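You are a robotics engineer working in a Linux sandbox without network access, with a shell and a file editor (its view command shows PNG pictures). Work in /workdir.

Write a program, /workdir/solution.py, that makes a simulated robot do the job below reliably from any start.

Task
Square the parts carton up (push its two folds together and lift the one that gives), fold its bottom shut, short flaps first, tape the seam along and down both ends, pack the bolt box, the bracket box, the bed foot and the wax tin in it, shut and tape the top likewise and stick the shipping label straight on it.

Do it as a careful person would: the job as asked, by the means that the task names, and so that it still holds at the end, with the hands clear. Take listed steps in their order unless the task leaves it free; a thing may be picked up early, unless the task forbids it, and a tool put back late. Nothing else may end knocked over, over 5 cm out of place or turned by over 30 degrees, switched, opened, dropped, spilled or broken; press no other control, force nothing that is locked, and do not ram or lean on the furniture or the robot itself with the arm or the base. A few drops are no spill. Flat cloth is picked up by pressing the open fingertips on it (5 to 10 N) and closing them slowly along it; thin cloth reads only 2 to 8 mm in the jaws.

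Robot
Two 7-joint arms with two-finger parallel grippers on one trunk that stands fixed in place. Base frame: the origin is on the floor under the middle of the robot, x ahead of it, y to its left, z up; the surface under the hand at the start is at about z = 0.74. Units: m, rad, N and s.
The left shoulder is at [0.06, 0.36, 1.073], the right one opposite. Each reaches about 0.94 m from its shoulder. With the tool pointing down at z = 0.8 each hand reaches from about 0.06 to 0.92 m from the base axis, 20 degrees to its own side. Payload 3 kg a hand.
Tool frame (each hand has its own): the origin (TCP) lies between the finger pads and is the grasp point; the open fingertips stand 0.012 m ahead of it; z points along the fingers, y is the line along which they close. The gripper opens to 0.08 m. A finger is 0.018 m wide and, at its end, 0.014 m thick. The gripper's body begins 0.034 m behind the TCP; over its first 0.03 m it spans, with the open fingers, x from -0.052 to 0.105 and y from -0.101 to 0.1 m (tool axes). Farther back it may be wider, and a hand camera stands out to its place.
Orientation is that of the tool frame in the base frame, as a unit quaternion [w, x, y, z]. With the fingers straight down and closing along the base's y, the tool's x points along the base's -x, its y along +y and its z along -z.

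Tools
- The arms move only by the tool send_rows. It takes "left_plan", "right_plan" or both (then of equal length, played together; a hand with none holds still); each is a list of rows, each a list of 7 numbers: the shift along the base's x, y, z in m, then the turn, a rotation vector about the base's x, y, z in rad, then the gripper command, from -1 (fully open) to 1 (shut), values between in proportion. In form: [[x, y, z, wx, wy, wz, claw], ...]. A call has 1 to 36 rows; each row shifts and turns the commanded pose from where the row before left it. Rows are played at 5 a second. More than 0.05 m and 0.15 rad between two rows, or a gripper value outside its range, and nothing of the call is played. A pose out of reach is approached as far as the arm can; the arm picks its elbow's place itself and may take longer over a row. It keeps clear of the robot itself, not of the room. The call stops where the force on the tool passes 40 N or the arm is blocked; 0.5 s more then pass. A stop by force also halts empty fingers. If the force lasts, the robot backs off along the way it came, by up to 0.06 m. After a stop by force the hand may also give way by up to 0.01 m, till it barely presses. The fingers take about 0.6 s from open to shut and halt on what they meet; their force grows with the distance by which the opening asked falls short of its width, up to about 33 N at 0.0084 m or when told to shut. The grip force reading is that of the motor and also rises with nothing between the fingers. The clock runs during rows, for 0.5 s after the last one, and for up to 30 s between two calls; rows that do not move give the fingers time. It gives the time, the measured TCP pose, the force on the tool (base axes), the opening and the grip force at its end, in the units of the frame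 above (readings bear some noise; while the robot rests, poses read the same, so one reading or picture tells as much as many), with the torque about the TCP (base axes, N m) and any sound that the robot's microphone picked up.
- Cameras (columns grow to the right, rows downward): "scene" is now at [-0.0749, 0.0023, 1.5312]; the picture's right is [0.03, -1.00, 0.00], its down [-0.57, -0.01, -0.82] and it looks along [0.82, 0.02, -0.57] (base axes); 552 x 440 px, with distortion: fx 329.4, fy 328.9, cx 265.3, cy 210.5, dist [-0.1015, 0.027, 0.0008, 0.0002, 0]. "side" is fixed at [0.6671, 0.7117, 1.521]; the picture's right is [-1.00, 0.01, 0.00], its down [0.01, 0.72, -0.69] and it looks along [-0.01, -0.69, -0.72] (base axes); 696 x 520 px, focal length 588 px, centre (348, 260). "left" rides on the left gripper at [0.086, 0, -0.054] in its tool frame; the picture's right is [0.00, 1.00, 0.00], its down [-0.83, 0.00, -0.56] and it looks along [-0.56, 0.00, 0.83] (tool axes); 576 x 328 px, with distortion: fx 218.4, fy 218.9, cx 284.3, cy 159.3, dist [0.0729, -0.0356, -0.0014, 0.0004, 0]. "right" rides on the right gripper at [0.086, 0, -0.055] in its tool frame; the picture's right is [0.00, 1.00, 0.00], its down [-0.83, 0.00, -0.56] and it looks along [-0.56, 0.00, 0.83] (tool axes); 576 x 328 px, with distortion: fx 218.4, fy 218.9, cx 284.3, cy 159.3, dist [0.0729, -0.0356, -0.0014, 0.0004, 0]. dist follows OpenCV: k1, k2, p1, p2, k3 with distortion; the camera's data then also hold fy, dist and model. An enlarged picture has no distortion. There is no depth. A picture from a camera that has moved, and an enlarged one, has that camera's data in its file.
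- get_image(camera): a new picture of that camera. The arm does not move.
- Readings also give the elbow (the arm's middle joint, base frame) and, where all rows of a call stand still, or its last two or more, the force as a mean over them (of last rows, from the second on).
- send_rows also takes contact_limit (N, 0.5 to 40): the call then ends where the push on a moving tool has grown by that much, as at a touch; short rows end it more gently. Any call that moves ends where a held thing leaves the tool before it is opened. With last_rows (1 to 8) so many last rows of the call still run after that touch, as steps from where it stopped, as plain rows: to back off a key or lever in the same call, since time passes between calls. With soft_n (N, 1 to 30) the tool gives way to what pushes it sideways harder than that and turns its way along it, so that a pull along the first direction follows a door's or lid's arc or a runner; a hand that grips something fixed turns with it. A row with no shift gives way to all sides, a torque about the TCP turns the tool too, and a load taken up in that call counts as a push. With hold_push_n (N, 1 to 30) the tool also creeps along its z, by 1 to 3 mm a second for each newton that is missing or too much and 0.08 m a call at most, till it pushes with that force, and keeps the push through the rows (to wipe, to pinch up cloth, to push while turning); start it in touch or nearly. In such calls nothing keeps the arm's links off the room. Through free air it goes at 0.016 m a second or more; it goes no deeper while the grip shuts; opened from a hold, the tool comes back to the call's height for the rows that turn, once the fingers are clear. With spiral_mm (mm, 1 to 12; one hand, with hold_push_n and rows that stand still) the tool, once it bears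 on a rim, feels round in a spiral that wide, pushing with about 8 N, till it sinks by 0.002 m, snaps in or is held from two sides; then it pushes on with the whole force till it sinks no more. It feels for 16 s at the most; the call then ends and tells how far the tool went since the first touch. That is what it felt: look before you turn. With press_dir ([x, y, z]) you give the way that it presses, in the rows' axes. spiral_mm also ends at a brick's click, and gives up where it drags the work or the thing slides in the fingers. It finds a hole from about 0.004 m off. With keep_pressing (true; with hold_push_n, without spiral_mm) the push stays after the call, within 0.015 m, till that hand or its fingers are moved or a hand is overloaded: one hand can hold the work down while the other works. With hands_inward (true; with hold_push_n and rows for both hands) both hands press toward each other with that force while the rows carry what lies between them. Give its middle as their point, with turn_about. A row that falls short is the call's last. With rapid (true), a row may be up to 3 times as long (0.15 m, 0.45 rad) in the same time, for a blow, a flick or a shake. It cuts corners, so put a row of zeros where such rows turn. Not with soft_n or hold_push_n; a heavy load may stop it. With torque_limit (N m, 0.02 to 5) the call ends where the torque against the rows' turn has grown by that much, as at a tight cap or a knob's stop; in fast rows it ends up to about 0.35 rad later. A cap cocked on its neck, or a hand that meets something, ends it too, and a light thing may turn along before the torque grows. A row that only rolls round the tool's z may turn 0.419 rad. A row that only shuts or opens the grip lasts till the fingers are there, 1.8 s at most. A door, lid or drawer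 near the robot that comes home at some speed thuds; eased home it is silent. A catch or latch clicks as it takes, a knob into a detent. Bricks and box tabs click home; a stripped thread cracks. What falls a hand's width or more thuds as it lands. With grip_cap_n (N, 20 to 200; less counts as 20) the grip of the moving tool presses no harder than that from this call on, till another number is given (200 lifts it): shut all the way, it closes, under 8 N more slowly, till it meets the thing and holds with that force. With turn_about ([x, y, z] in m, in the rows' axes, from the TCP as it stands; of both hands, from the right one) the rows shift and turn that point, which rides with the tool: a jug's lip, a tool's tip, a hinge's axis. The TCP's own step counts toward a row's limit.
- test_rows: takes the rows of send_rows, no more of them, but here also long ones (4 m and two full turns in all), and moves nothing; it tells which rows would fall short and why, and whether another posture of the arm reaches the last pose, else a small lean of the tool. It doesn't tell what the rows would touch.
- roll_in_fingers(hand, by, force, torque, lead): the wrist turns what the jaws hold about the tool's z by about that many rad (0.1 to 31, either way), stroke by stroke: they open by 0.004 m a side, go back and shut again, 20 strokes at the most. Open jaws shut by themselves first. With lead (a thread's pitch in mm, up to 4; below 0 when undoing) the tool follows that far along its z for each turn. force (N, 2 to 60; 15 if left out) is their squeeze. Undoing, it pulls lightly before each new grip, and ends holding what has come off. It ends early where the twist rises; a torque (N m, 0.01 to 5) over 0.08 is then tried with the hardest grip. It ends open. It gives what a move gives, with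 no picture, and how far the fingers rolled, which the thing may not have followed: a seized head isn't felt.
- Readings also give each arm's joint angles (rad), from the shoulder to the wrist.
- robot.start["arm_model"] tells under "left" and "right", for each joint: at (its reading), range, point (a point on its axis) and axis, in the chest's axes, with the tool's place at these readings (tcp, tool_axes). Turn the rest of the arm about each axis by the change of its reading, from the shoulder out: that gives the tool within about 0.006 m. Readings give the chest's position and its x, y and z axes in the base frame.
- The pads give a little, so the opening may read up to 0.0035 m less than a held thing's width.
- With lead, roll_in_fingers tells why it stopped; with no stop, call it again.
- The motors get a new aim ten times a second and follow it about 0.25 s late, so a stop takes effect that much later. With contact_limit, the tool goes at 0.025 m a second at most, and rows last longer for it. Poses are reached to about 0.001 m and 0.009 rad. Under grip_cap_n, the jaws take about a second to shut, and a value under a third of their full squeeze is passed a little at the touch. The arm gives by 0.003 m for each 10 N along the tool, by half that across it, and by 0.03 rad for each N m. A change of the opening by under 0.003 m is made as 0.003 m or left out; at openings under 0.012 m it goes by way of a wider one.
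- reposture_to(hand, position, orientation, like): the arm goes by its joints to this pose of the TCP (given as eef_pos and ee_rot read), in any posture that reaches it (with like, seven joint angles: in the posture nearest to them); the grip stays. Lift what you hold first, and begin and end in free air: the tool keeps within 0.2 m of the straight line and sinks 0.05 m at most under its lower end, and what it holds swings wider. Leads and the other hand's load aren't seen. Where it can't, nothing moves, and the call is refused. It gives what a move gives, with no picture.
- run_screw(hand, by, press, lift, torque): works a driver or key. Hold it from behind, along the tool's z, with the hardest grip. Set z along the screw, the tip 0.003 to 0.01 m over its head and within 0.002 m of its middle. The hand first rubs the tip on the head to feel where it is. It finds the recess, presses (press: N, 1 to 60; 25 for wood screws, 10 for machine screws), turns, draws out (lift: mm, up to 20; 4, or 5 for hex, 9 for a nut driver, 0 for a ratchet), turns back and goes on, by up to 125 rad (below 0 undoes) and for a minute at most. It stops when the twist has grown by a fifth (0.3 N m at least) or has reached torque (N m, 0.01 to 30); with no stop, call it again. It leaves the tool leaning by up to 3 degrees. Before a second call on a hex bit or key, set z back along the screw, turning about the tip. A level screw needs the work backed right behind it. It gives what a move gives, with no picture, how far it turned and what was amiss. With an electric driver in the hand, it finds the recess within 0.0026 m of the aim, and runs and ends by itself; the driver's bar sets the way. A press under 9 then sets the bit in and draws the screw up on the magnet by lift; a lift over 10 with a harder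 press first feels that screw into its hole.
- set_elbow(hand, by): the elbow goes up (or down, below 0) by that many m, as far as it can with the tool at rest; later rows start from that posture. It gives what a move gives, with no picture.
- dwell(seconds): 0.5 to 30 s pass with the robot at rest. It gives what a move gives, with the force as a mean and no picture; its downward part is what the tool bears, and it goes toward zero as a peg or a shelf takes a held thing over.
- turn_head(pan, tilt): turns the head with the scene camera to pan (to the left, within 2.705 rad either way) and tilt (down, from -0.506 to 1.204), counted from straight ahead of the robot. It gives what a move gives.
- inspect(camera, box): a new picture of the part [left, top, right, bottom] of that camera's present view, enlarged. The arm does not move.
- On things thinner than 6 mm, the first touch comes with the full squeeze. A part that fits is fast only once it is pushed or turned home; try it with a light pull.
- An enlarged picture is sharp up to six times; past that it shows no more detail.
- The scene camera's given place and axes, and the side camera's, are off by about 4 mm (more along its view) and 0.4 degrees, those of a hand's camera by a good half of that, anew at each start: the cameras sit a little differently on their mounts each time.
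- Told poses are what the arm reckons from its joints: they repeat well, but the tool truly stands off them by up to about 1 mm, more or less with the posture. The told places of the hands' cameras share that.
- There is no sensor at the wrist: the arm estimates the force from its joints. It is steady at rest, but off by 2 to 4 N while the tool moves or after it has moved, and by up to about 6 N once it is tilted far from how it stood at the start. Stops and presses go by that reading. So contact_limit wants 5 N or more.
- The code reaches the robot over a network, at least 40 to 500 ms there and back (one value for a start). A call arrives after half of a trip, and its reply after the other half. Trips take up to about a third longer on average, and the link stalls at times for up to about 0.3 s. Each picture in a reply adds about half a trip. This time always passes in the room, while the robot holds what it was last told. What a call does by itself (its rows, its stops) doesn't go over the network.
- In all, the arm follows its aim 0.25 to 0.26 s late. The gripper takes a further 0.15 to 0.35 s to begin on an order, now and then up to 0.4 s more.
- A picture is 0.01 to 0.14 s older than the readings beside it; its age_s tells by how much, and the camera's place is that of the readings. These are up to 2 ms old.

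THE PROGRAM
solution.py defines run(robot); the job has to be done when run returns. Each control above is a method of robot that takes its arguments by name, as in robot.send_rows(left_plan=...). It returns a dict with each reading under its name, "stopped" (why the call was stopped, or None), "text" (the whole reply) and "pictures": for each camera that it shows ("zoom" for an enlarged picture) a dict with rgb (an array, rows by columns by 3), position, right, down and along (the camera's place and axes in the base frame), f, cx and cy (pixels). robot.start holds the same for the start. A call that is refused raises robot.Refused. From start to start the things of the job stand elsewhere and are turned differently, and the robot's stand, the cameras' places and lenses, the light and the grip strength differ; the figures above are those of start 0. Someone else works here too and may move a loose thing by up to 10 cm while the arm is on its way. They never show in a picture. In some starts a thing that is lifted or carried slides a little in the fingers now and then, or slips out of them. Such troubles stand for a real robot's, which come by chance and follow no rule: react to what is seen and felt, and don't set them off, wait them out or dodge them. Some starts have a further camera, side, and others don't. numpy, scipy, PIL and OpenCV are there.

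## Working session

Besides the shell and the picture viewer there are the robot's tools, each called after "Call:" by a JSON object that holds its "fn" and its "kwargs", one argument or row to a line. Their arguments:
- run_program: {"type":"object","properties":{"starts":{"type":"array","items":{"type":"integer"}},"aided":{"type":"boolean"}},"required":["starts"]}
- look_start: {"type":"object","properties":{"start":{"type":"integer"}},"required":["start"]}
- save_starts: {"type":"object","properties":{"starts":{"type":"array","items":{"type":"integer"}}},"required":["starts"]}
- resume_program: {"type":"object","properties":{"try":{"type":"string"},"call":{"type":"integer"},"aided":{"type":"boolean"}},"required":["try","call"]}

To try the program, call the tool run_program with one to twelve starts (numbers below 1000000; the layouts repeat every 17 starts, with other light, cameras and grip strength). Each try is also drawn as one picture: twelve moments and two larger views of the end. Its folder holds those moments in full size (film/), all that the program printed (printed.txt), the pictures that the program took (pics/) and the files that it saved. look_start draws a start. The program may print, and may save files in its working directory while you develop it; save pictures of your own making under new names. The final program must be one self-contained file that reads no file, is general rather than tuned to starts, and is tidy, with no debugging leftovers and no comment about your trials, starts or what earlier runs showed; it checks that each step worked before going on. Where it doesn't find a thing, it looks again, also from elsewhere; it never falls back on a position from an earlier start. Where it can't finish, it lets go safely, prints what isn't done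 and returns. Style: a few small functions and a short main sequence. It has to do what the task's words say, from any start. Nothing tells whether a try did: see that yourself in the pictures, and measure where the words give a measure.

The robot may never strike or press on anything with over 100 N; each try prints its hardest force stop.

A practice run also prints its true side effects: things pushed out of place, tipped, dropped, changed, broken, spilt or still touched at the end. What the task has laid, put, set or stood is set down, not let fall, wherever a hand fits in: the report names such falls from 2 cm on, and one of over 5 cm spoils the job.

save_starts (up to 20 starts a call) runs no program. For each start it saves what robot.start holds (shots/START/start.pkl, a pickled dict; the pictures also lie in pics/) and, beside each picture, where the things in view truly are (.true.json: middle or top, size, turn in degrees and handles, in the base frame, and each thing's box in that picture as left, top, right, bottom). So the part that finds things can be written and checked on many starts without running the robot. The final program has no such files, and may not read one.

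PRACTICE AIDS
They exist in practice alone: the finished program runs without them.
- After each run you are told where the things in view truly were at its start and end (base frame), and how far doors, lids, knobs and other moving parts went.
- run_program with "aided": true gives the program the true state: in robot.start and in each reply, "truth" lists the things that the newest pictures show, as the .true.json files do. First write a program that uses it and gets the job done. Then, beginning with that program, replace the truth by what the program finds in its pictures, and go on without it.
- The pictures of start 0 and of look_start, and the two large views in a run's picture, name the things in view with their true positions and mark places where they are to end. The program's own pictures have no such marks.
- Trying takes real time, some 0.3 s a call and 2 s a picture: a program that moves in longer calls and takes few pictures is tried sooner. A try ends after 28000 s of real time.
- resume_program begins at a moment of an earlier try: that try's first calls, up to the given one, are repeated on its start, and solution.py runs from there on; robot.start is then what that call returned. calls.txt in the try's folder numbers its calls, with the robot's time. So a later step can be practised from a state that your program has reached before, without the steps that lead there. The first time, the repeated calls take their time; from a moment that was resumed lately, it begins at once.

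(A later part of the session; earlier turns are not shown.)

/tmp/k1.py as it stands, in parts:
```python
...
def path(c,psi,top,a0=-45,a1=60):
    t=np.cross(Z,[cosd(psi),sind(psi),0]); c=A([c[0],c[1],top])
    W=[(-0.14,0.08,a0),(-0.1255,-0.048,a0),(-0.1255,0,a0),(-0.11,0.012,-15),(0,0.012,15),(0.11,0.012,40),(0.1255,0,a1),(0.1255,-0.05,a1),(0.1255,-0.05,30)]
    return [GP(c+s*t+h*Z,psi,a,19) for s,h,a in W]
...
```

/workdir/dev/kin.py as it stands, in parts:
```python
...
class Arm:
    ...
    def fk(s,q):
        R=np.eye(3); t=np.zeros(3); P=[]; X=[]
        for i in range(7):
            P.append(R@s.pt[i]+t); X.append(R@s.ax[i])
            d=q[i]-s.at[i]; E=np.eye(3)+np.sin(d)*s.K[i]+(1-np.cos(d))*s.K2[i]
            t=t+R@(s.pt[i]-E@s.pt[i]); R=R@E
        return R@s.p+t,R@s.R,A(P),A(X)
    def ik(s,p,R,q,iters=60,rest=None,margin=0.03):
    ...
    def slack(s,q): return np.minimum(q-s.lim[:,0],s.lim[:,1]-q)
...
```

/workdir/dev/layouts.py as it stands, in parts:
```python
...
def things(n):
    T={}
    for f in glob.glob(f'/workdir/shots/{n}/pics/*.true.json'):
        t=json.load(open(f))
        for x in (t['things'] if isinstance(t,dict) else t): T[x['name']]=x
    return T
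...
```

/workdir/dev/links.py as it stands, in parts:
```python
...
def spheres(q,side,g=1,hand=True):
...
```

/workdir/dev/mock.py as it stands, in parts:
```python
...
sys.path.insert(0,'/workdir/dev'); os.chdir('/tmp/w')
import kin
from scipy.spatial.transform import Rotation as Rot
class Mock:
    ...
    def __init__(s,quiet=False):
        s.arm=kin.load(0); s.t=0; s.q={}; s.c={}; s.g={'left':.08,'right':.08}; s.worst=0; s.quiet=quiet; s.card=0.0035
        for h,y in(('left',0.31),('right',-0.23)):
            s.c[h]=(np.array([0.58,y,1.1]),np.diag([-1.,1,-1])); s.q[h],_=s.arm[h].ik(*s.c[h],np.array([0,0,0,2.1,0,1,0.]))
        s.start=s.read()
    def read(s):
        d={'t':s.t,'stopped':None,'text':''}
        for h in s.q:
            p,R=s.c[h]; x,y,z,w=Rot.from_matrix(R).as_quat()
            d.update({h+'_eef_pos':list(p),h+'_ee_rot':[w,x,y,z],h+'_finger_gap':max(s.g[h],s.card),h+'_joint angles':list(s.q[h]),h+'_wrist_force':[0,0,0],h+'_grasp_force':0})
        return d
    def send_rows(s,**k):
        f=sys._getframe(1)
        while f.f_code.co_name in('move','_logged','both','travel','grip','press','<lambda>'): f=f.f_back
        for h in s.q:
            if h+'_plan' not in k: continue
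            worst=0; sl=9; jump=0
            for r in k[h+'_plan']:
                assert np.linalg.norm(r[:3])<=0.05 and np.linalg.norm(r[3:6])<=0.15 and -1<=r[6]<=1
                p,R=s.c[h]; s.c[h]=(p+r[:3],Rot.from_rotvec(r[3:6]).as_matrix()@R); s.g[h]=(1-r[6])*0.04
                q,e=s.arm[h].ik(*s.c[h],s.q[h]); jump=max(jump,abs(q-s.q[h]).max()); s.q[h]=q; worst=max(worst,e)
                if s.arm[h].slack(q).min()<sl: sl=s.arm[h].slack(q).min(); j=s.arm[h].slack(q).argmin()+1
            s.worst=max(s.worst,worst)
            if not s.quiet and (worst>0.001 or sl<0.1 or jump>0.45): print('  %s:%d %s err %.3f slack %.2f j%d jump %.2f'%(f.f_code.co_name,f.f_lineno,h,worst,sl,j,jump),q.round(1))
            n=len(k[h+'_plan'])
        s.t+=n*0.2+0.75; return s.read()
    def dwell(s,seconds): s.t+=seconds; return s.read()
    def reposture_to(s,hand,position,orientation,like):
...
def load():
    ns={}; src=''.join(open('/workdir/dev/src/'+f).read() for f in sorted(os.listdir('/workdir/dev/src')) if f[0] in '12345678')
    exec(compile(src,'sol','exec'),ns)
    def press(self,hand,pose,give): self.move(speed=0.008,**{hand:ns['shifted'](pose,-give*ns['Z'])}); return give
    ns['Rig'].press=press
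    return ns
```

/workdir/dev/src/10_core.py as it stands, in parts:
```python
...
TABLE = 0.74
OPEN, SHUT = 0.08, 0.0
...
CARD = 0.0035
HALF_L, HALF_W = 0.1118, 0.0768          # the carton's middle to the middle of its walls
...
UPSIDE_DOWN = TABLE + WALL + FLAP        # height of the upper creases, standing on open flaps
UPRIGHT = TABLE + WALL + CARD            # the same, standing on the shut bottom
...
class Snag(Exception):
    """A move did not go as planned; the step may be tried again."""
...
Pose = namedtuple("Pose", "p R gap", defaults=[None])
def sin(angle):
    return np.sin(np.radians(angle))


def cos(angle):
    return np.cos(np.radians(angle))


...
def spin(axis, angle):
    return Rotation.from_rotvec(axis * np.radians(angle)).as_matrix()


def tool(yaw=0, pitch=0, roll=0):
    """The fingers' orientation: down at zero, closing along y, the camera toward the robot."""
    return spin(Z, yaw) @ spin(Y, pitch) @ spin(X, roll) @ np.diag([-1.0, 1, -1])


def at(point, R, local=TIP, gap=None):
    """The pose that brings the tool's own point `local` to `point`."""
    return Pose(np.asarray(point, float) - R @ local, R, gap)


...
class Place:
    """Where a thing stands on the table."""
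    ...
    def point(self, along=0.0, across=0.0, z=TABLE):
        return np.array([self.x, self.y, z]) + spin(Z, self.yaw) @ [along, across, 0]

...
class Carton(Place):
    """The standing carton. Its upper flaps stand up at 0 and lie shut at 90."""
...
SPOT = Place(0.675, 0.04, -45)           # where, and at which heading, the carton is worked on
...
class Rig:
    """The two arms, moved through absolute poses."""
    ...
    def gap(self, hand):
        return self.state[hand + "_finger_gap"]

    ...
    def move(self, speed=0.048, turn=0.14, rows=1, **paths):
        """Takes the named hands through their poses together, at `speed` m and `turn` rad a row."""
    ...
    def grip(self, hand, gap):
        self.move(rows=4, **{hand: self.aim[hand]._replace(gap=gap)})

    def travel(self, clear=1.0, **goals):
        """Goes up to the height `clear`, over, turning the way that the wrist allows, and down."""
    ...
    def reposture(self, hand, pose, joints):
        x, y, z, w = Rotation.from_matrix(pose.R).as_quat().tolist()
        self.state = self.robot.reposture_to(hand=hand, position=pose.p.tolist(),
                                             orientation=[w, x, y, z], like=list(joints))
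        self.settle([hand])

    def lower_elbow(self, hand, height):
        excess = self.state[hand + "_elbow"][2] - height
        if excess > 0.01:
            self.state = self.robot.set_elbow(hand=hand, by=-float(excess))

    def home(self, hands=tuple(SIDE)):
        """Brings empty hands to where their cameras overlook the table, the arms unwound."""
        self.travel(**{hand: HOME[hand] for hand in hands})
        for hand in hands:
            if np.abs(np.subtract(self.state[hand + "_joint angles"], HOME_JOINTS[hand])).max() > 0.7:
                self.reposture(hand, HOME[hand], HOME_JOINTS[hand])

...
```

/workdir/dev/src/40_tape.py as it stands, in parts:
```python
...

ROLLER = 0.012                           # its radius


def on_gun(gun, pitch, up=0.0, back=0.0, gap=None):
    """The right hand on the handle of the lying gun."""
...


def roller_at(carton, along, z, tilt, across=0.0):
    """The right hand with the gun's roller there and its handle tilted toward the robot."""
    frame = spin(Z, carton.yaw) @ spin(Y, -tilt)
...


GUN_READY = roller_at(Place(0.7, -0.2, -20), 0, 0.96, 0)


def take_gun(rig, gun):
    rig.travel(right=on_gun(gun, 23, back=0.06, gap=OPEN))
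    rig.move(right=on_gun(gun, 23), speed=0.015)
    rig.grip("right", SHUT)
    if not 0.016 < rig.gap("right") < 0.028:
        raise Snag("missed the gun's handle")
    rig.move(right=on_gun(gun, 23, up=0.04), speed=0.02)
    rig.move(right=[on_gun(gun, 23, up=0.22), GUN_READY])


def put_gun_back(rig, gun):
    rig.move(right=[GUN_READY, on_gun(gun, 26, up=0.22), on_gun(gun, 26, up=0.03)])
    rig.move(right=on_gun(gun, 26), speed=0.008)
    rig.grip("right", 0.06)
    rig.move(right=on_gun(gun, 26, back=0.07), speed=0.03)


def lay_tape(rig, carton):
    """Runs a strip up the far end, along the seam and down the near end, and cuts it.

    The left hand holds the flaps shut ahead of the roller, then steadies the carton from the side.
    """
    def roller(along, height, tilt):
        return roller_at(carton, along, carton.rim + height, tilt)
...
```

```bash
cd /workdir/dev; python3 - <<'E'
s=open('mock.py').read()
s=s.replace("import kin\n","import kin, links, swivel, warnings; warnings.simplefilter('ignore')\n")
a=s.index("    def send_rows"); b=s.index("    def dwell")
s=s[:a]+'''    def parts(s):
        o={h:links.spheres(s.q[h],sd,-sd) for h,sd in(('left',1),('right',-1))}
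        if s.gun:
            p,R=s.c['right']; fr=R@s.gunR.T; r=p-fr@[0.0325,0,0.178]
            o['right']+=[(r+fr@[0.0325,0,z],0.016,'handle') for z in np.arange(0.16,0.29,0.015)]+[(r+fr@[0.0595+0.026*np.cos(b),0,0.107+0.026*np.sin(b)],0.03,'roll') for b in np.arange(0,6.2,0.78)]
        return o
    def send_rows(s,**k):
        f=sys._getframe(1)
        while f.f_code.co_name in('move','_logged','both','travel','grip','press','<lambda>'): f=f.f_back
        hs=[h for h in s.q if h+'_plan' in k]; n=len(k[hs[0]+'_plan']); st={h:[0,9,0,0] for h in hs}; near=(9,)
        for i in range(n):
            for h in hs:
                r=k[h+'_plan'][i]
                assert np.linalg.norm(r[:3])<=0.05 and np.linalg.norm(r[3:6])<=0.15 and -1<=r[6]<=1
                p,R=s.c[h]; s.c[h]=(p+r[:3],Rot.from_rotvec(r[3:6]).as_matrix()@R); s.g[h]=(1-r[6])*0.04
                q,e=s.arm[h].ik(*s.c[h],s.q[h]); t=st[h]; t[3]=max(t[3],abs(q-s.q[h]).max()); s.q[h]=q; t[0]=max(t[0],e)
                if s.arm[h].slack(q).min()<t[1]: t[1]=s.arm[h].slack(q).min(); t[2]=s.arm[h].slack(q).argmin()+1
            o=s.parts(); near=min(near,links.gap(o['left'],o['right']))
            for h in hs:
                for name,c,Rb,half in s.boxes:
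                    for p,r,w in o[h]:
                        near=min(near,(np.linalg.norm(np.maximum(abs((p-c)@Rb)-half,0))-r,h+' '+w,name))
        for h in hs:
            t=st[h]; s.worst=max(s.worst,t[0])
            if not s.quiet and (t[0]>0.001 or t[1]<0.05 or t[3]>0.45): print('  %s:%d %s err %.3f slack %.2f j%d jump %.2f'%(f.f_code.co_name,f.f_lineno,h,*t),s.q[h].round(1))
        s.near=min(s.near,near)
        if not s.quiet and near[0]<s.margin: print('  %s:%d near %.3f %s-%s'%(f.f_code.co_name,f.f_lineno,*near))
        s.t+=n*0.2+0.75; return s.read()
    def set_elbow(s,hand,by):
        arm=s.arm[hand]; q=s.q[hand].copy(); goal=arm.fk(q)[2][3][2]+by; out=1 if hand=='left' else -1; first=True
        for _ in range(200):
            p,R,P,X=arm.fk(q); J=np.vstack([np.cross(X,p-P).T,X.T]); n=np.linalg.svd(J)[2][-1]
            dE=np.cross(X[:3],P[3]-P[:3]).T@n[:3]
            if dE[2]*by<0: n=-n
            if (P[3][2]-goal)*by>=0: break
            q2=q+0.02*n
            if arm.slack(q2).min()<0.035: break
            q,_=arm.ik(*s.c[hand],q2)
        s.q[hand]=q; s.t+=1.5; return s.read()
'''+s[b:]
s=s.replace("s.card=0.0035","s.card=0.0035; s.gun=False; s.boxes=[]; s.margin=0.015; s.near=(9,)")
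s=s.replace("h+'_grasp_force':0}","h+'_grasp_force':0,h+'_elbow':list(s.arm[h].fk(s.q[h])[2][3])}")
s=s.replace("    ns['Rig'].press=press","    ns['Rig'].press=press; Mock.gunR=ns['tool'](90,-63)")
open('mock.py','w').write(s)

s=open('src/40_tape.py').read()
s=s[:s.index('ROLLER = ')]+'''ROLLER = 0.012                           # its radius


def on_gun(gun, pitch, up=0.0, back=0.0, gap=None):
    """The right hand on the handle of the lying gun."""
    return at(gun.point(-0.036, -0.018, TABLE + 0.029 + up), tool(gun.yaw + 180, pitch), (0, 0, back), gap)


def roller_at(carton, along, z, tilt, across=0.0):
    """The right hand with the gun's roller there and its handle tilted toward the robot."""
    frame = spin(Z, carton.yaw) @ spin(Y, -tilt)
    return Pose(carton.point(along, across, z) + frame @ [0.0325, 0, 0.178], frame @ tool(90, -63))


GUN_READY = roller_at(Place(0.76, -0.24, -25), 0, 0.88, 15)
ELBOW_OUT = [-1.0, 1.1, 1.3, 1.9, -1.4, 0.85, -2.4]


def take_gun(rig, gun):
    rig.reposture("right", on_gun(gun, 23, up=0.2), ELBOW_OUT)
    rig.move(right=on_gun(gun, 23, back=0.06, gap=OPEN))
    rig.move(right=on_gun(gun, 23), speed=0.015)
    rig.grip("right", SHUT)
    if not 0.016 < rig.gap("right") < 0.028:
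        raise Snag("missed the gun's handle")
    rig.move(right=on_gun(gun, 23, up=0.04), speed=0.02)
    rig.move(right=[on_gun(gun, 23, up=0.2), GUN_READY])


def put_gun_back(rig, gun):
    rig.move(right=[on_gun(gun, 27, up=0.2), on_gun(gun, 27, up=0.03)])
    rig.move(right=on_gun(gun, 27), speed=0.008)
    rig.grip("right", 0.06)
    rig.move(right=[on_gun(gun, 27, back=0.07), on_gun(gun, 27, up=0.2)], speed=0.03)


def lay_tape(rig, carton):
    """Runs a strip up the far end, along the seam and down the near end, and cuts it.

    The left hand holds the flaps shut ahead of the roller, then steadies the carton from the side.
    The right elbow is kept out to the side, so that the wrist never has to bend backward.
    """
    def roller(along, height, tilt, across=0.0):
        return roller_at(carton, along, carton.rim + height, tilt, across)

    def on_both_flaps(height, across=0.0):
        return at(carton.point(-0.075, across, carton.rim + height), tool(carton.yaw, -12), gap=0.062)

    def on_edge(height, outward=0.0, lean=60):
        return at(carton.point(-0.06, HALF_W - 0.018 + outward, carton.rim + height),
                  tool(carton.yaw + 90, lean), (-0.009, 0, 0.012))

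    edge, down, elbow = HALF_L + CARD / 2, -0.058, 0.36 + 0.815 * carton.rim
    wall = edge + ROLLER - 0.007
    rig.travel(left=on_both_flaps(0.08))
    rig.move(left=on_both_flaps(0.004), speed=0.014)
    rig.press("left", on_both_flaps(-0.004), 0.012)
    rig.move(right=roller(wall + 0.04, 0.03, -45))
    rig.lower_elbow("right", elbow)
    rig.move(right=roller(wall + 0.02, down, -50))
    rig.move(right=[roller(wall, down, -50), roller(wall, -0.002, -50)], speed=0.007)
    for step in (edge + 0.006, 0.011, -34), (edge + 0.001, 0.017, -19), (edge - 0.006, 0.017, -3):
        rig.move(right=roller(*step), speed=0.007, turn=0.1)
        rig.lower_elbow("right", elbow)
    top = ROLLER - rig.press("right", roller(edge - 0.006, ROLLER, -3), 0.0055)
    rig.move(right=roller(0.04, top, -3), speed=0.01)

    rig.move(left=[on_both_flaps(0.04), on_both_flaps(0.05, 0.13), on_edge(0.04, 0.05, 40), on_edge(0.02)])
    rig.lower_elbow("left", rig.state["left_elbow"][2] - 0.06)
    rig.press("left", on_edge(0), 0.012)
    rig.move(right=roller(0.004 - edge, top, -3), speed=0.012)
    rig.move(right=[roller(-edge - 0.012, ROLLER, -3), roller(-edge - 0.02, ROLLER, 15), roller(-edge - 0.02, 0, 70),
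                    roller(-wall, -0.004, 70), roller(-wall, down, 70)], speed=0.007)
    rig.move(right=[roller(-wall, down, 45), roller(-wall - 0.002, down, 25)], turn=0.08)
    rig.move(right=roller(-wall - 0.035, down, 25), speed=0.01)

    rig.move(left=on_edge(0.05, 0.04), speed=0.02)
    rig.move(right=[roller(-wall - 0.04, 0.05, 20), roller(-0.1, 0.05, 10, -0.1)])
    rig.lower_elbow("right", elbow)
    rig.move(right=GUN_READY)
'''
open('src/40_tape.py','w').write(s)
E
cat > /tmp/w/m3.py <<'E'
import sys; sys.path.insert(0,'/workdir/dev')
import mock; globals().update(mock.load())
np.set_printoptions(precision=2,suppress=True,linewidth=200)
for rim,th,gy in ((UPSIDE_DOWN,-48,-0.271),(UPSIDE_DOWN,-42,-0.371),(UPRIGHT,-48,-0.171),(UPRIGHT,-42,-0.371)):
    m=mock.Mock(); rig=Rig(m); c=Carton(SPOT.x,SPOT.y,th,rim); print(rim,th,gy)
    m.boxes=[('carton',c.point(z=(rim+TABLE)/2),spin(Z,th),np.array([.1135,.0785,(rim-TABLE)/2]))]
    gun=Place(0.764,gy,10); m.card=0.022
    take_gun(rig,gun); m.gun=True; lay_tape(rig,c); print(m.q['right']); put_gun_back(rig,gun); m.gun=False; print(m.q['right'],m.q['left']); rig.home()
E
python3 /tmp/w/m3.py; grep -n "" <(cat src/[1-8]*.py) | sed -n '/def take_gun/,$p' | grep rig | cut -c1-90
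```

```text
0.9179999999999999 -48 -0.271
  repost right 0.000
  lay_tape:476 near 0.009 right roll-carton
  lay_tape:477 near 0.010 right roll-carton
  lay_tape:479 left err 0.001 slack 0.35 j2 jump 0.26 [-0.2  1.4  1.   0.5 -0.1  2.1  1.2]
  lay_tape:482 right err 0.000 slack 0.03 j2 jump 0.25 [-1.1  1.7  1.7  1.9 -1.3  0.6 -0.7]
[-1.13  1.69  1.65  1.92 -1.29  0.61 -0.7 ]
  put_gun_back:433 right err 0.000 slack 0.04 j2 jump 0.15 [-1.1  1.5  1.3  1.9 -2.   0.9 -2.3]
[-1.12  1.35  1.56  1.94 -1.68  1.11 -2.42] [-0.17  1.37  1.01  0.47 -0.06  2.05  1.18]
  home:201 left err 0.003 slack 0.40 j2 jump 0.17 [-1.7  0.3  1.9  2.1 -0.3  1.2  0.4]
  repost left 0.000
  repost right 0.000
0.9179999999999999 -42 -0.371
  repost right 0.000
  lay_tape:476 near 0.009 right roll-carton
  lay_tape:477 near 0.010 right roll-carton
  lay_tape:482 right err 0.000 slack 0.03 j2 jump 0.22 [-1.1  1.7  1.7  1.9 -1.3  0.6 -0.7]
[-1.13  1.7   1.65  1.92 -1.3   0.62 -0.7 ]
  put_gun_back:433 right err 0.000 slack 0.04 j2 jump 0.16 [-1.2  1.6  1.3  1.9 -1.9  0.9 -2.5]
[-1.29  1.42  1.59  1.94 -1.66  1.12 -2.6 ] [-0.46  1.21  1.07  1.04 -0.01  1.72  1.23]
  repost left 0.000
  repost right 0.000
0.8444999999999999 -48 -0.171
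  repost right 0.000
  take_gun:424 near -0.001 right hand-carton
  take_gun:425 near -0.001 right hand-carton
  take_gun:428 near -0.001 right hand-carton
  lay_tape:462 right err 0.000 slack 0.03 j2 jump 0.15 [-0.6  1.7  1.4  1.3 -0.3  0.4 -0.5]
  lay_tape:463 right err 0.000 slack 0.03 j2 jump 0.03 [-0.7  1.6  1.4  1.4 -0.3  0.4 -0.4]
  lay_tape:474 right err 0.000 slack 0.03 j5 jump 0.03 [ 0.1  1.3  1.1  1.9 -2.8  1.5  0.8]
  lay_tape:476 right err 0.000 slack 0.04 j5 jump 0.05 [-0.3  1.4  1.4  2.  -2.7  1.1  1.1]
  lay_tape:476 near 0.009 right roll-carton
  lay_tape:477 near 0.010 right roll-carton
  lay_tape:482 right err 0.000 slack 0.03 j2 jump 0.25 [-1.1  1.7  1.6  1.9 -1.3  0.6 -0.7]
[-1.13  1.69  1.65  1.92 -1.29  0.61 -0.7 ]
  put_gun_back:433 right err 0.000 slack 0.04 j2 jump 0.14 [-0.8  1.5  1.3  1.8 -2.   0.9 -2.2]
  put_gun_back:433 near 0.000 right hand-carton
  put_gun_back:434 near -0.001 right hand-carton
  put_gun_back:435 near -0.001 right hand-carton
  put_gun_back:436 near 0.003 right hand-carton
[-0.91  1.29  1.52  1.88 -1.68  1.12 -2.27] [-0.16  1.48  1.03  0.47 -0.14  1.99  1.11]
  home:201 left err 0.003 slack 0.32 j2 jump 0.17 [-1.7  0.3  1.9  2.1 -0.3  1.2  0.4]
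  repost left 0.000
  repost right 0.000
0.8444999999999999 -42 -0.371
  repost right 0.000
  lay_tape:462 right err 0.000 slack 0.03 j2 jump 0.14 [-0.5  1.7  1.4  1.  -0.2  0.7 -0.6]
  lay_tape:463 right err 0.000 slack 0.03 j2 jump 0.05 [-0.5  1.6  1.4  1.2 -0.2  0.6 -0.5]
  lay_tape:474 right err 0.000 slack 0.03 j5 jump 0.03 [ 0.1  1.2  1.1  2.  -2.8  1.5  0.9]
  lay_tape:476 right err 0.000 slack 0.04 j5 jump 0.05 [-0.4  1.3  1.4  2.  -2.7  0.9  1.1]
  lay_tape:476 near 0.009 right roll-carton
  lay_tape:477 near 0.010 right roll-carton
  lay_tape:482 right err 0.000 slack 0.03 j2 jump 0.22 [-1.1  1.7  1.7  1.9 -1.3  0.6 -0.7]
[-1.13  1.7   1.65  1.92 -1.3   0.62 -0.7 ]
  put_gun_back:433 right err 0.000 slack 0.04 j2 jump 0.16 [-1.2  1.6  1.3  1.9 -1.9  0.9 -2.5]
[-1.29  1.42  1.59  1.94 -1.66  1.12 -2.6 ] [-0.44  1.3   1.03  1.04 -0.06  1.66  1.17]
  repost left 0.000
  repost right 0.000
421:def take_gun(rig, gun):
422:    rig.reposture("right", on_gun(gun, 23, up=0.2), ELBOW_OUT)
423:    rig.move(right=on_gun(gun, 23, back=0.06, gap=OPEN))
424:    rig.move(right=on_gun(gun, 23), speed=0.015)
425:    rig.grip("right", SHUT)
426:    if not 0.016 < rig.gap("right") < 0.028:
428:    rig.move(right=on_gun(gun, 23, up=0.04), speed=0.02)
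429:    rig.move(right=[on_gun(gun, 23, up=0.2), GUN_READY])
432:def put_gun_back(rig, gun):
433:    rig.move(right=[on_gun(gun, 27, up=0.2), on_gun(gun, 27, up=0.03)])
434:    rig.move(right=on_gun(gun, 27), speed=0.008)
435:    rig.grip("right", 0.06)
436:    rig.move(right=[on_gun(gun, 27, back=0.07), on_gun(gun, 27, up=0.2)], speed=0.03)
439:def lay_tape(rig, carton):
443:    The right elbow is kept out to the side, so that the wrist never has to bend backw
457:    rig.travel(left=on_both_flaps(0.08))
458:    rig.move(left=on_both_flaps(0.004), speed=0.014)
459:    rig.press("left", on_both_flaps(-0.004), 0.012)
460:    rig.move(right=roller(wall + 0.04, 0.03, -45))
461:    rig.lower_elbow("right", elbow)
462:    rig.move(right=roller(wall + 0.02, down, -50))
463:    rig.move(right=[roller(wall, down, -50), roller(wall, -0.002, -50)], speed=0.007)
465:        rig.move(right=roller(*step), speed=0.007, turn=0.1)
466:        rig.lower_elbow("right", elbow)
467:    top = ROLLER - rig.press("right", roller(edge - 0.006, ROLLER, -3), 0.0055)
468:    rig.move(right=roller(0.04, top, -3), speed=0.01)
470:    rig.move(left=[on_both_flaps(0.04), on_both_flaps(0.05, 0.13), on_edge(0.04, 0.05,
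471:    rig.lower_elbow("left", rig.state["left_elbow"][2] - 0.06)
472:    rig.press("left", on_edge(0), 0.012)
473:    rig.move(right=roller(0.004 - edge, top, -3), speed=0.012)
474:    rig.move(right=[roller(-edge - 0.012, ROLLER, -3), roller(-edge - 0.02, ROLLER, 15
476:    rig.move(right=[roller(-wall, down, 45), roller(-wall - 0.002, down, 25)], turn=0.
477:    rig.move(right=roller(-wall - 0.035, down, 25), speed=0.01)
479:    rig.move(left=on_edge(0.05, 0.04), speed=0.02)
480:    rig.move(right=[roller(-wall - 0.04, 0.05, 20), roller(-0.1, 0.05, 10, -0.1)])
481:    rig.lower_elbow("right", elbow)
482:    rig.move(right=GUN_READY)
```

```bash
cd /workdir/dev; python3 - <<'E'
from layouts import things
for n in range(17):
    T=things(n); f=lambda k:'%s %.2f,%.2f,%4.0f'%(k.split()[0][:4],*T[k]['centre'][:2],T[k]['yaw']) if k in T else k+' -'
    print('%2d'%n,' | '.join(f(k) for k in('red tape gun','parts carton','bolt box','bracket box','bed foot','wax tin','shipping label')))
E
python3 layouts.py
```

```text
 0 red 0.76,-0.32,  10 | part 0.67,0.06, -86 | bolt 0.89,0.16, 136 | brac 0.90,-0.18,  -3 | bed 0.67,0.35, 161 | wax 0.79,-0.47,-170 | ship 0.80,0.32, -74
 1 red 0.76,-0.27,  10 | part 0.67,0.10, -87 | bolt 0.66,0.50, -43 | brac 0.85,-0.45, 146 | bed 0.65,0.37,-129 | wax 0.75,-0.49,  57 | ship 0.91,0.23, -83
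 2 red 0.76,-0.22,  10 | part 0.67,0.25, -91 | bolt 0.63,0.47, 110 | brac 0.91,-0.38,-137 | bed 0.73,0.55,  10 | wax 0.68,-0.40, -62 | ship 0.86,0.38, -90
 3 red 0.76,-0.27,  10 | part 0.71,0.10, -90 | bolt 0.76,0.48,  42 | brac 0.84,-0.41,  16 | bed 0.89,0.22, 115 | wax 0.71,-0.48, 119 | ship 0.86,0.33, -90
 4 red 0.76,-0.27,  10 | part 0.70,0.09, -93 | bolt 0.63,0.28, -10 | brac 0.86,-0.42,   6 | bed 0.88,0.05,  10 | wax 0.74,-0.44, -89 | ship 0.83,0.31,-112
 5 red 0.76,-0.27,  10 | part 0.71,0.10, -90 | bolt 0.69,0.33, 173 | brac 0.86,-0.47, -27 | bed 0.82,0.45,-124 | wax 0.76,-0.48,  63 | ship 0.86,0.33, -90
 6 red 0.76,-0.17,  10 | part 0.73,0.21, -93 | bolt 0.68,0.52,-153 | brac 0.79,-0.38,-153 | bed 0.78,0.57,-162 | wax 0.66,-0.32, 166 | ship 0.86,0.43, -90
 7 red 0.76,-0.17,  10 | part 0.66,0.13, -72 | bolt 0.70,0.41, -99 | brac 0.81,-0.33,  24 | bed 0.91,0.27, 133 | wax 0.67,-0.32,  17 | ship 0.93,0.38, -92
 8 red 0.76,-0.22,  10 | part 0.68,0.18, -75 | bolt 0.86,0.28, 134 | brac 0.85,-0.40,-141 | bed 0.60,0.40,  99 | wax 0.63,-0.38, -24 | ship 0.84,0.44,-110
 9 red 0.76,-0.32,  10 | parts carton - | bolt 0.66,0.39,  45 | brac 0.80,-0.50,-118 | bed 0.69,0.24, -91 | wax 0.64,-0.49,-151 | ship 0.89,0.20, -89
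10 red 0.76,-0.17,  10 | part 0.71,0.20, -90 | bolt 0.60,0.41,-167 | brac 0.82,-0.36, -27 | bed 0.94,0.26, 156 | wax 0.67,-0.37,   0 | ship 0.86,0.43, -90
11 red tape gun - | part 0.70,-0.12,-113 | bolt 0.75,0.27,  21 | brac 0.76,-0.56, -68 | bed 0.86,0.35,  97 | wax 0.63,-0.54,-118 | ship 0.89,0.17, -95
12 red 0.76,-0.32,  10 | part 0.71,0.04, -90 | bolt 0.61,0.33,-166 | brac 0.86,-0.48, 118 | bed 0.85,0.39, -37 | wax 0.68,-0.49,  27 | ship 0.86,0.28, -90
13 red tape gun - | part 0.71,0.10, -90 | bolt 0.81,0.47,  -8 | brac 0.71,-0.48,-121 | bed 0.63,0.33,  38 | wax 0.85,-0.43, 156 | ship 0.86,0.33, -90
14 red 0.76,-0.27,  10 | part 0.71,0.10, -90 | bolt 0.91,0.17,-165 | brac 0.88,-0.42,  89 | bed 0.79,0.47,  39 | wax 0.80,-0.48,  31 | ship 0.86,0.33, -90
15 red 0.76,-0.27,  10 | part 0.70,0.10, -83 | bolt 0.66,0.33, -15 | brac 0.89,-0.42,  34 | bed 0.80,0.45,  31 | wax 0.73,-0.45, 152 | ship 0.88,0.25, -75
16 red 0.76,-0.27,  10 | part 0.70,0.08,-104 | bolt 0.63,0.31,  -1 | brac 0.93,-0.47, 107 | bed 0.68,0.44, -20 | wax 0.62,-0.45,  54 | ship 0.84,0.32,-125
```

View /tmp/m.png

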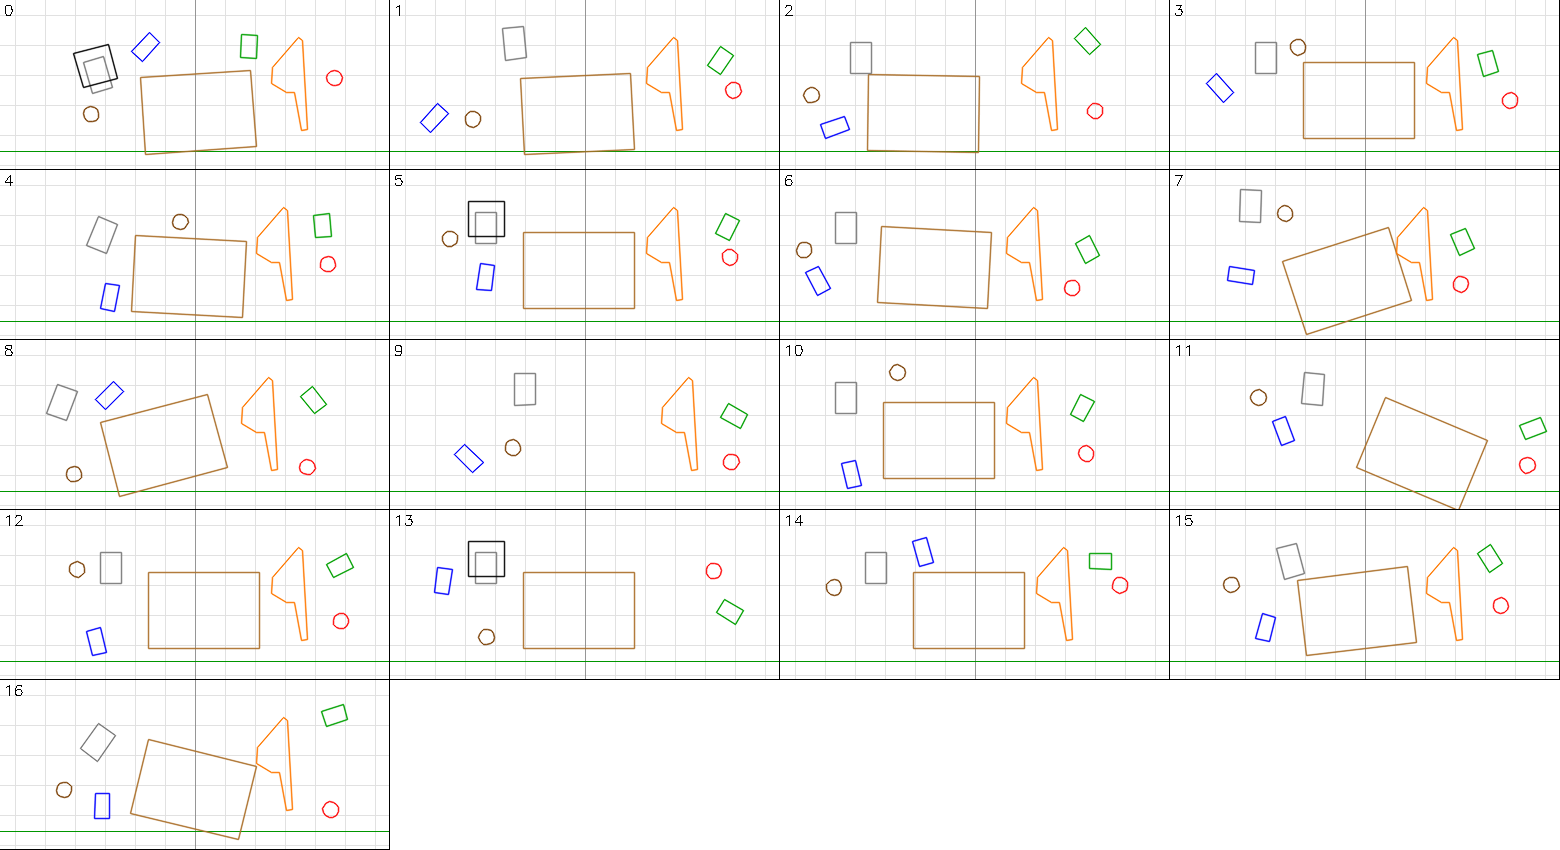

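```bash
cd /workdir/dev; ls -la . src; cat src/10_core.py
```

```text
.:
total 120
drwxr-xr-x 3 agent agent 4096 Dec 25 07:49 .
drwxr-xr-x 8 agent agent 4096 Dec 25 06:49 ..
-rw-r--r-- 1 agent agent 6687 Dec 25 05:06 base.py
-rw-r--r-- 1 agent agent 1073 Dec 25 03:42 e1.py
-rw-r--r-- 1 agent agent 1741 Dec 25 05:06 e10.py
-rw-r--r-- 1 agent agent  496 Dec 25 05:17 e11.py
-rw-r--r-- 1 agent agent  792 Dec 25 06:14 e12.py
-rw-r--r-- 1 agent agent 1329 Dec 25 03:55 e2.py
-rw-r--r-- 1 agent agent 1379 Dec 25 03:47 e3.py
-rw-r--r-- 1 agent agent 1000 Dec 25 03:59 e4.py
-rw-r--r-- 1 agent agent 2609 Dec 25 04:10 e5.py
-rw-r--r-- 1 agent agent 1578 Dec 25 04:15 e6.py
-rw-r--r-- 1 agent agent 2138 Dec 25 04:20 e7.py
-rw-r--r-- 1 agent agent  899 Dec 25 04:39 e8.py
-rw-r--r-- 1 agent agent  931 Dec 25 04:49 e9.py
-rw-r--r-- 1 agent agent 2825 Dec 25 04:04 kin.py
-rw-r--r-- 1 agent agent 1802 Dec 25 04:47 layouts.py
-rwxr-xr-x 1 agent agent  127 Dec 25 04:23 lg
-rw-r--r-- 1 agent agent 1524 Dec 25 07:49 links.py
-rwxr-xr-x 1 agent agent  121 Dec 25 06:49 mk
-rw-r--r-- 1 agent agent 4235 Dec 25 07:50 mock.py
-rw-r--r-- 1 agent agent  659 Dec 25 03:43 mont.py
-rw-r--r-- 1 agent agent 1242 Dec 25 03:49 rect.py
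drwxr-xr-x 2 agent agent 4096 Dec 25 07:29 src
-rw-r--r-- 1 agent agent 2145 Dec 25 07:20 swivel.py
-rw-r--r-- 1 agent agent 1072 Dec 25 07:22 t1.py
-rw-r--r-- 1 agent agent 2817 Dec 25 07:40 t2.py
-rw-r--r-- 1 agent agent 1322 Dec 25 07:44 t3.py

src:
total 44
drwxr-xr-x 2 agent agent 4096 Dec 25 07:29 .
drwxr-xr-x 3 agent agent 4096 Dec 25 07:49 ..
-rw-r--r-- 1 agent agent 8597 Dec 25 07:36 10_core.py
-rw-r--r-- 1 agent agent 9434 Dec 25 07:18 30_carton.py
-rw-r--r-- 1 agent agent 3896 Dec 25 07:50 40_tape.py
-rw-r--r-- 1 agent agent 6280 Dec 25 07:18 90_dev.py
"""Squares up, tapes, packs, shuts and labels the parts carton.

Lengths are in metres and angles in degrees. Places on a thing are given
"along" and "across" it, heights in the base frame.
"""
from collections import namedtuple
from dataclasses import dataclass, replace

import cv2
import numpy as np
from scipy.spatial.transform import Rotation

SIDE = {"left": 1, "right": -1}
TABLE = 0.74
OPEN, SHUT = 0.08, 0.0
TIP = (0, 0, 0.012)                      # the fingertips, in the tool frame
X, Y, Z = np.eye(3)

CARD = 0.0035
HALF_L, HALF_W = 0.1118, 0.0768          # the carton's middle to the middle of its walls
WALL, FLAP = 0.101, 0.077
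FLAT_L, FLAT_W = 0.185, 0.127            # half sizes of the flat carton
UPSIDE_DOWN = TABLE + WALL + FLAP        # height of the upper creases, standing on open flaps
UPRIGHT = TABLE + WALL + CARD            # the same, standing on the shut bottom
CREASE_TIME = 2.0                        # seconds for which a crease is held bent


class Snag(Exception):
    """A move did not go as planned; the step may be tried again."""


class Failed(Exception):
    """The job cannot be carried on."""


# ---------------------------------------------------------------- geometry

Pose = namedtuple("Pose", "p R gap", defaults=[None])


def sin(angle):
    return np.sin(np.radians(angle))


def cos(angle):
    return np.cos(np.radians(angle))


def wrap(angle, period=360):
    return (angle + period / 2) % period - period / 2


def spin(axis, angle):
    return Rotation.from_rotvec(axis * np.radians(angle)).as_matrix()


def tool(yaw=0, pitch=0, roll=0):
    """The fingers' orientation: down at zero, closing along y, the camera toward the robot."""
    return spin(Z, yaw) @ spin(Y, pitch) @ spin(X, roll) @ np.diag([-1.0, 1, -1])


def at(point, R, local=TIP, gap=None):
    """The pose that brings the tool's own point `local` to `point`."""
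    return Pose(np.asarray(point, float) - R @ local, R, gap)


def shifted(pose, shift, gap=None):
    return Pose(pose.p + shift, pose.R, pose.gap if gap is None else gap)


@dataclass
class Place:
    """Where a thing stands on the table."""
    x: float
    y: float
    yaw: float = 0.0

    def point(self, along=0.0, across=0.0, z=TABLE):
        return np.array([self.x, self.y, z]) + spin(Z, self.yaw) @ [along, across, 0]

    def toward(self, goal, share):
        return Place(*(a + (b - a) * share for a, b in
                       ((self.x, goal.x), (self.y, goal.y), (self.yaw, goal.yaw))))

    def near(self, other, distance, angle=360):
        return (np.hypot(self.x - other.x, self.y - other.y) < distance
                and abs(wrap(self.yaw - other.yaw, 180)) < angle)

    def facing(self, yaw):
        """The same place for a thing whose ends are alike, its yaw within 90 of `yaw`."""
        return replace(self, yaw=yaw + wrap(self.yaw - yaw, 180))


@dataclass
class Carton(Place):
    """The standing carton. Its upper flaps stand up at 0 and lie shut at 90."""
    rim: float = UPRIGHT
    long_flaps: float = 0.0
    short_flaps: float = 0.0
    skew: float = 0.0


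SPOT = Place(0.675, 0.04, -45)           # where, and at which heading, the carton is worked on


# ---------------------------------------------------------------- the arms

HOME = {hand: Pose(np.array([0.58, SPOT.y + side * 0.27, 1.10]), tool(), OPEN)
        for hand, side in SIDE.items()}
HOME_JOINTS = {"left": [0.05, -0.07, 0.05, 2.1, 0, 1.13, 0.1],
               "right": [0.12, -0.06, 0.13, 2.06, 0, 1.14, 0.24]}


def wrist_yaw(hand, R):
    """The tool's yaw, counted within the range through which that wrist can turn."""
    _, _, z, w = Rotation.from_matrix(R @ tool()).as_quat()
    middle = -65 * SIDE[hand]
    return middle + wrap(np.degrees(2 * np.arctan2(z, w)) - middle)


class Rig:
    """The two arms, moved through absolute poses."""

    def __init__(self, robot):
        self.robot = robot
        self.state = robot.start
        self.aim = {hand: self.pose(hand)._replace(gap=OPEN) for hand in SIDE}

    def pose(self, hand):
        w, x, y, z = self.state[hand + "_ee_rot"]
        return Pose(np.array(self.state[hand + "_eef_pos"]),
                    Rotation.from_quat([x, y, z, w]).as_matrix())

    def gap(self, hand):
        return self.state[hand + "_finger_gap"]

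    def settle(self, hands):
        """Takes the measured poses as the commanded ones."""
        for hand in hands:
            self.aim[hand] = self.pose(hand)._replace(gap=self.aim[hand].gap)

    def move(self, speed=0.048, turn=0.14, rows=1, **paths):
        """Takes the named hands through their poses together, at `speed` m and `turn` rad a row."""
        paths = {hand: [path] if isinstance(path, Pose) else path for hand, path in paths.items()}
        plans = {hand: [] for hand in paths}
        for k in range(max(map(len, paths.values()))):
            steps = {}
            for hand, path in paths.items():
                last, goal = self.aim[hand], path[min(k, len(path) - 1)]
                steps[hand] = np.r_[goal.p - last.p, Rotation.from_matrix(goal.R @ last.R.T).as_rotvec()]
                self.aim[hand] = goal._replace(gap=last.gap if goal.gap is None else goal.gap)
            count = int(np.ceil(max(max(np.linalg.norm(s[:3]) / speed, np.linalg.norm(s[3:]) / turn, rows)
                                    for s in steps.values()) - 1e-6))
            for hand, step in steps.items():
                plans[hand] += [[*(step / count).tolist(), float(1 - 2 * self.aim[hand].gap / OPEN)]] * count
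        for k in range(0, max(map(len, plans.values())), 36):
            self.state = self.robot.send_rows(**{hand + "_plan": plan[k:k + 36] for hand, plan in plans.items()})
            if self.state["stopped"]:
                self.settle(paths)
                raise Snag(self.state["stopped"])
        if any(np.linalg.norm(self.pose(hand).p - self.aim[hand].p) > 0.025 for hand in paths):
            self.settle(paths)
            raise Snag("a hand fell short of its aim")

    def both(self, path, **pace):
        """Moves both hands through path(side), the side being 1 for the left and -1 for the right."""
        self.move(left=path(1), right=path(-1), **pace)

    def grip(self, hand, gap):
        self.move(rows=4, **{hand: self.aim[hand]._replace(gap=gap)})

    def travel(self, clear=1.0, **goals):
        """Goes up to the height `clear`, over, turning the way that the wrist allows, and down."""
        paths = {}
        for hand, goal in goals.items():
            start = self.aim[hand]
            yaws = wrist_yaw(hand, start.R), wrist_yaw(hand, goal.R)
            upright = spin(Z, -yaws[0]) @ start.R
            lean = Rotation.from_matrix(spin(Z, -yaws[1]) @ goal.R @ upright.T).as_rotvec()
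            ends = [np.r_[p[:2], max(p[2], clear)] for p in (start.p, goal.p)]
            paths[hand] = [Pose(ends[0] + (ends[1] - ends[0]) * share,
                                spin(Z, np.interp(share, (0, 1), yaws))
                                @ Rotation.from_rotvec(lean * share).as_matrix() @ upright,
                                goal.gap if share else None)
                           for share in (0, 0.5, 1)] + [goal]
        self.move(**paths)

    def reposture(self, hand, pose, joints):
        x, y, z, w = Rotation.from_matrix(pose.R).as_quat().tolist()
        self.state = self.robot.reposture_to(hand=hand, position=pose.p.tolist(),
                                             orientation=[w, x, y, z], like=list(joints))
        self.settle([hand])

    def lower_elbow(self, hand, height):
        excess = self.state[hand + "_elbow"][2] - height
        if excess > 0.01:
            self.state = self.robot.set_elbow(hand=hand, by=-float(excess))

    def home(self, hands=tuple(SIDE)):
        """Brings empty hands to where their cameras overlook the table, the arms unwound."""
        self.travel(**{hand: HOME[hand] for hand in hands})
        for hand in hands:
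            if np.abs(np.subtract(self.state[hand + "_joint angles"], HOME_JOINTS[hand])).max() > 0.7:
                self.reposture(hand, HOME[hand], HOME_JOINTS[hand])

    def press(self, hand, pose, give):
        """Lowers the hand from `pose` till the arm gives by `give`; returns how far it went on."""
        depth = give
        for _ in range(5):
            self.move(speed=0.008, **{hand: shifted(pose, -depth * Z)})
            missing = give - (self.pose(hand).p - self.aim[hand].p)[2]
            if abs(missing) < 0.0015:
                return depth
            depth += missing
        raise Snag("nothing to press on")
```

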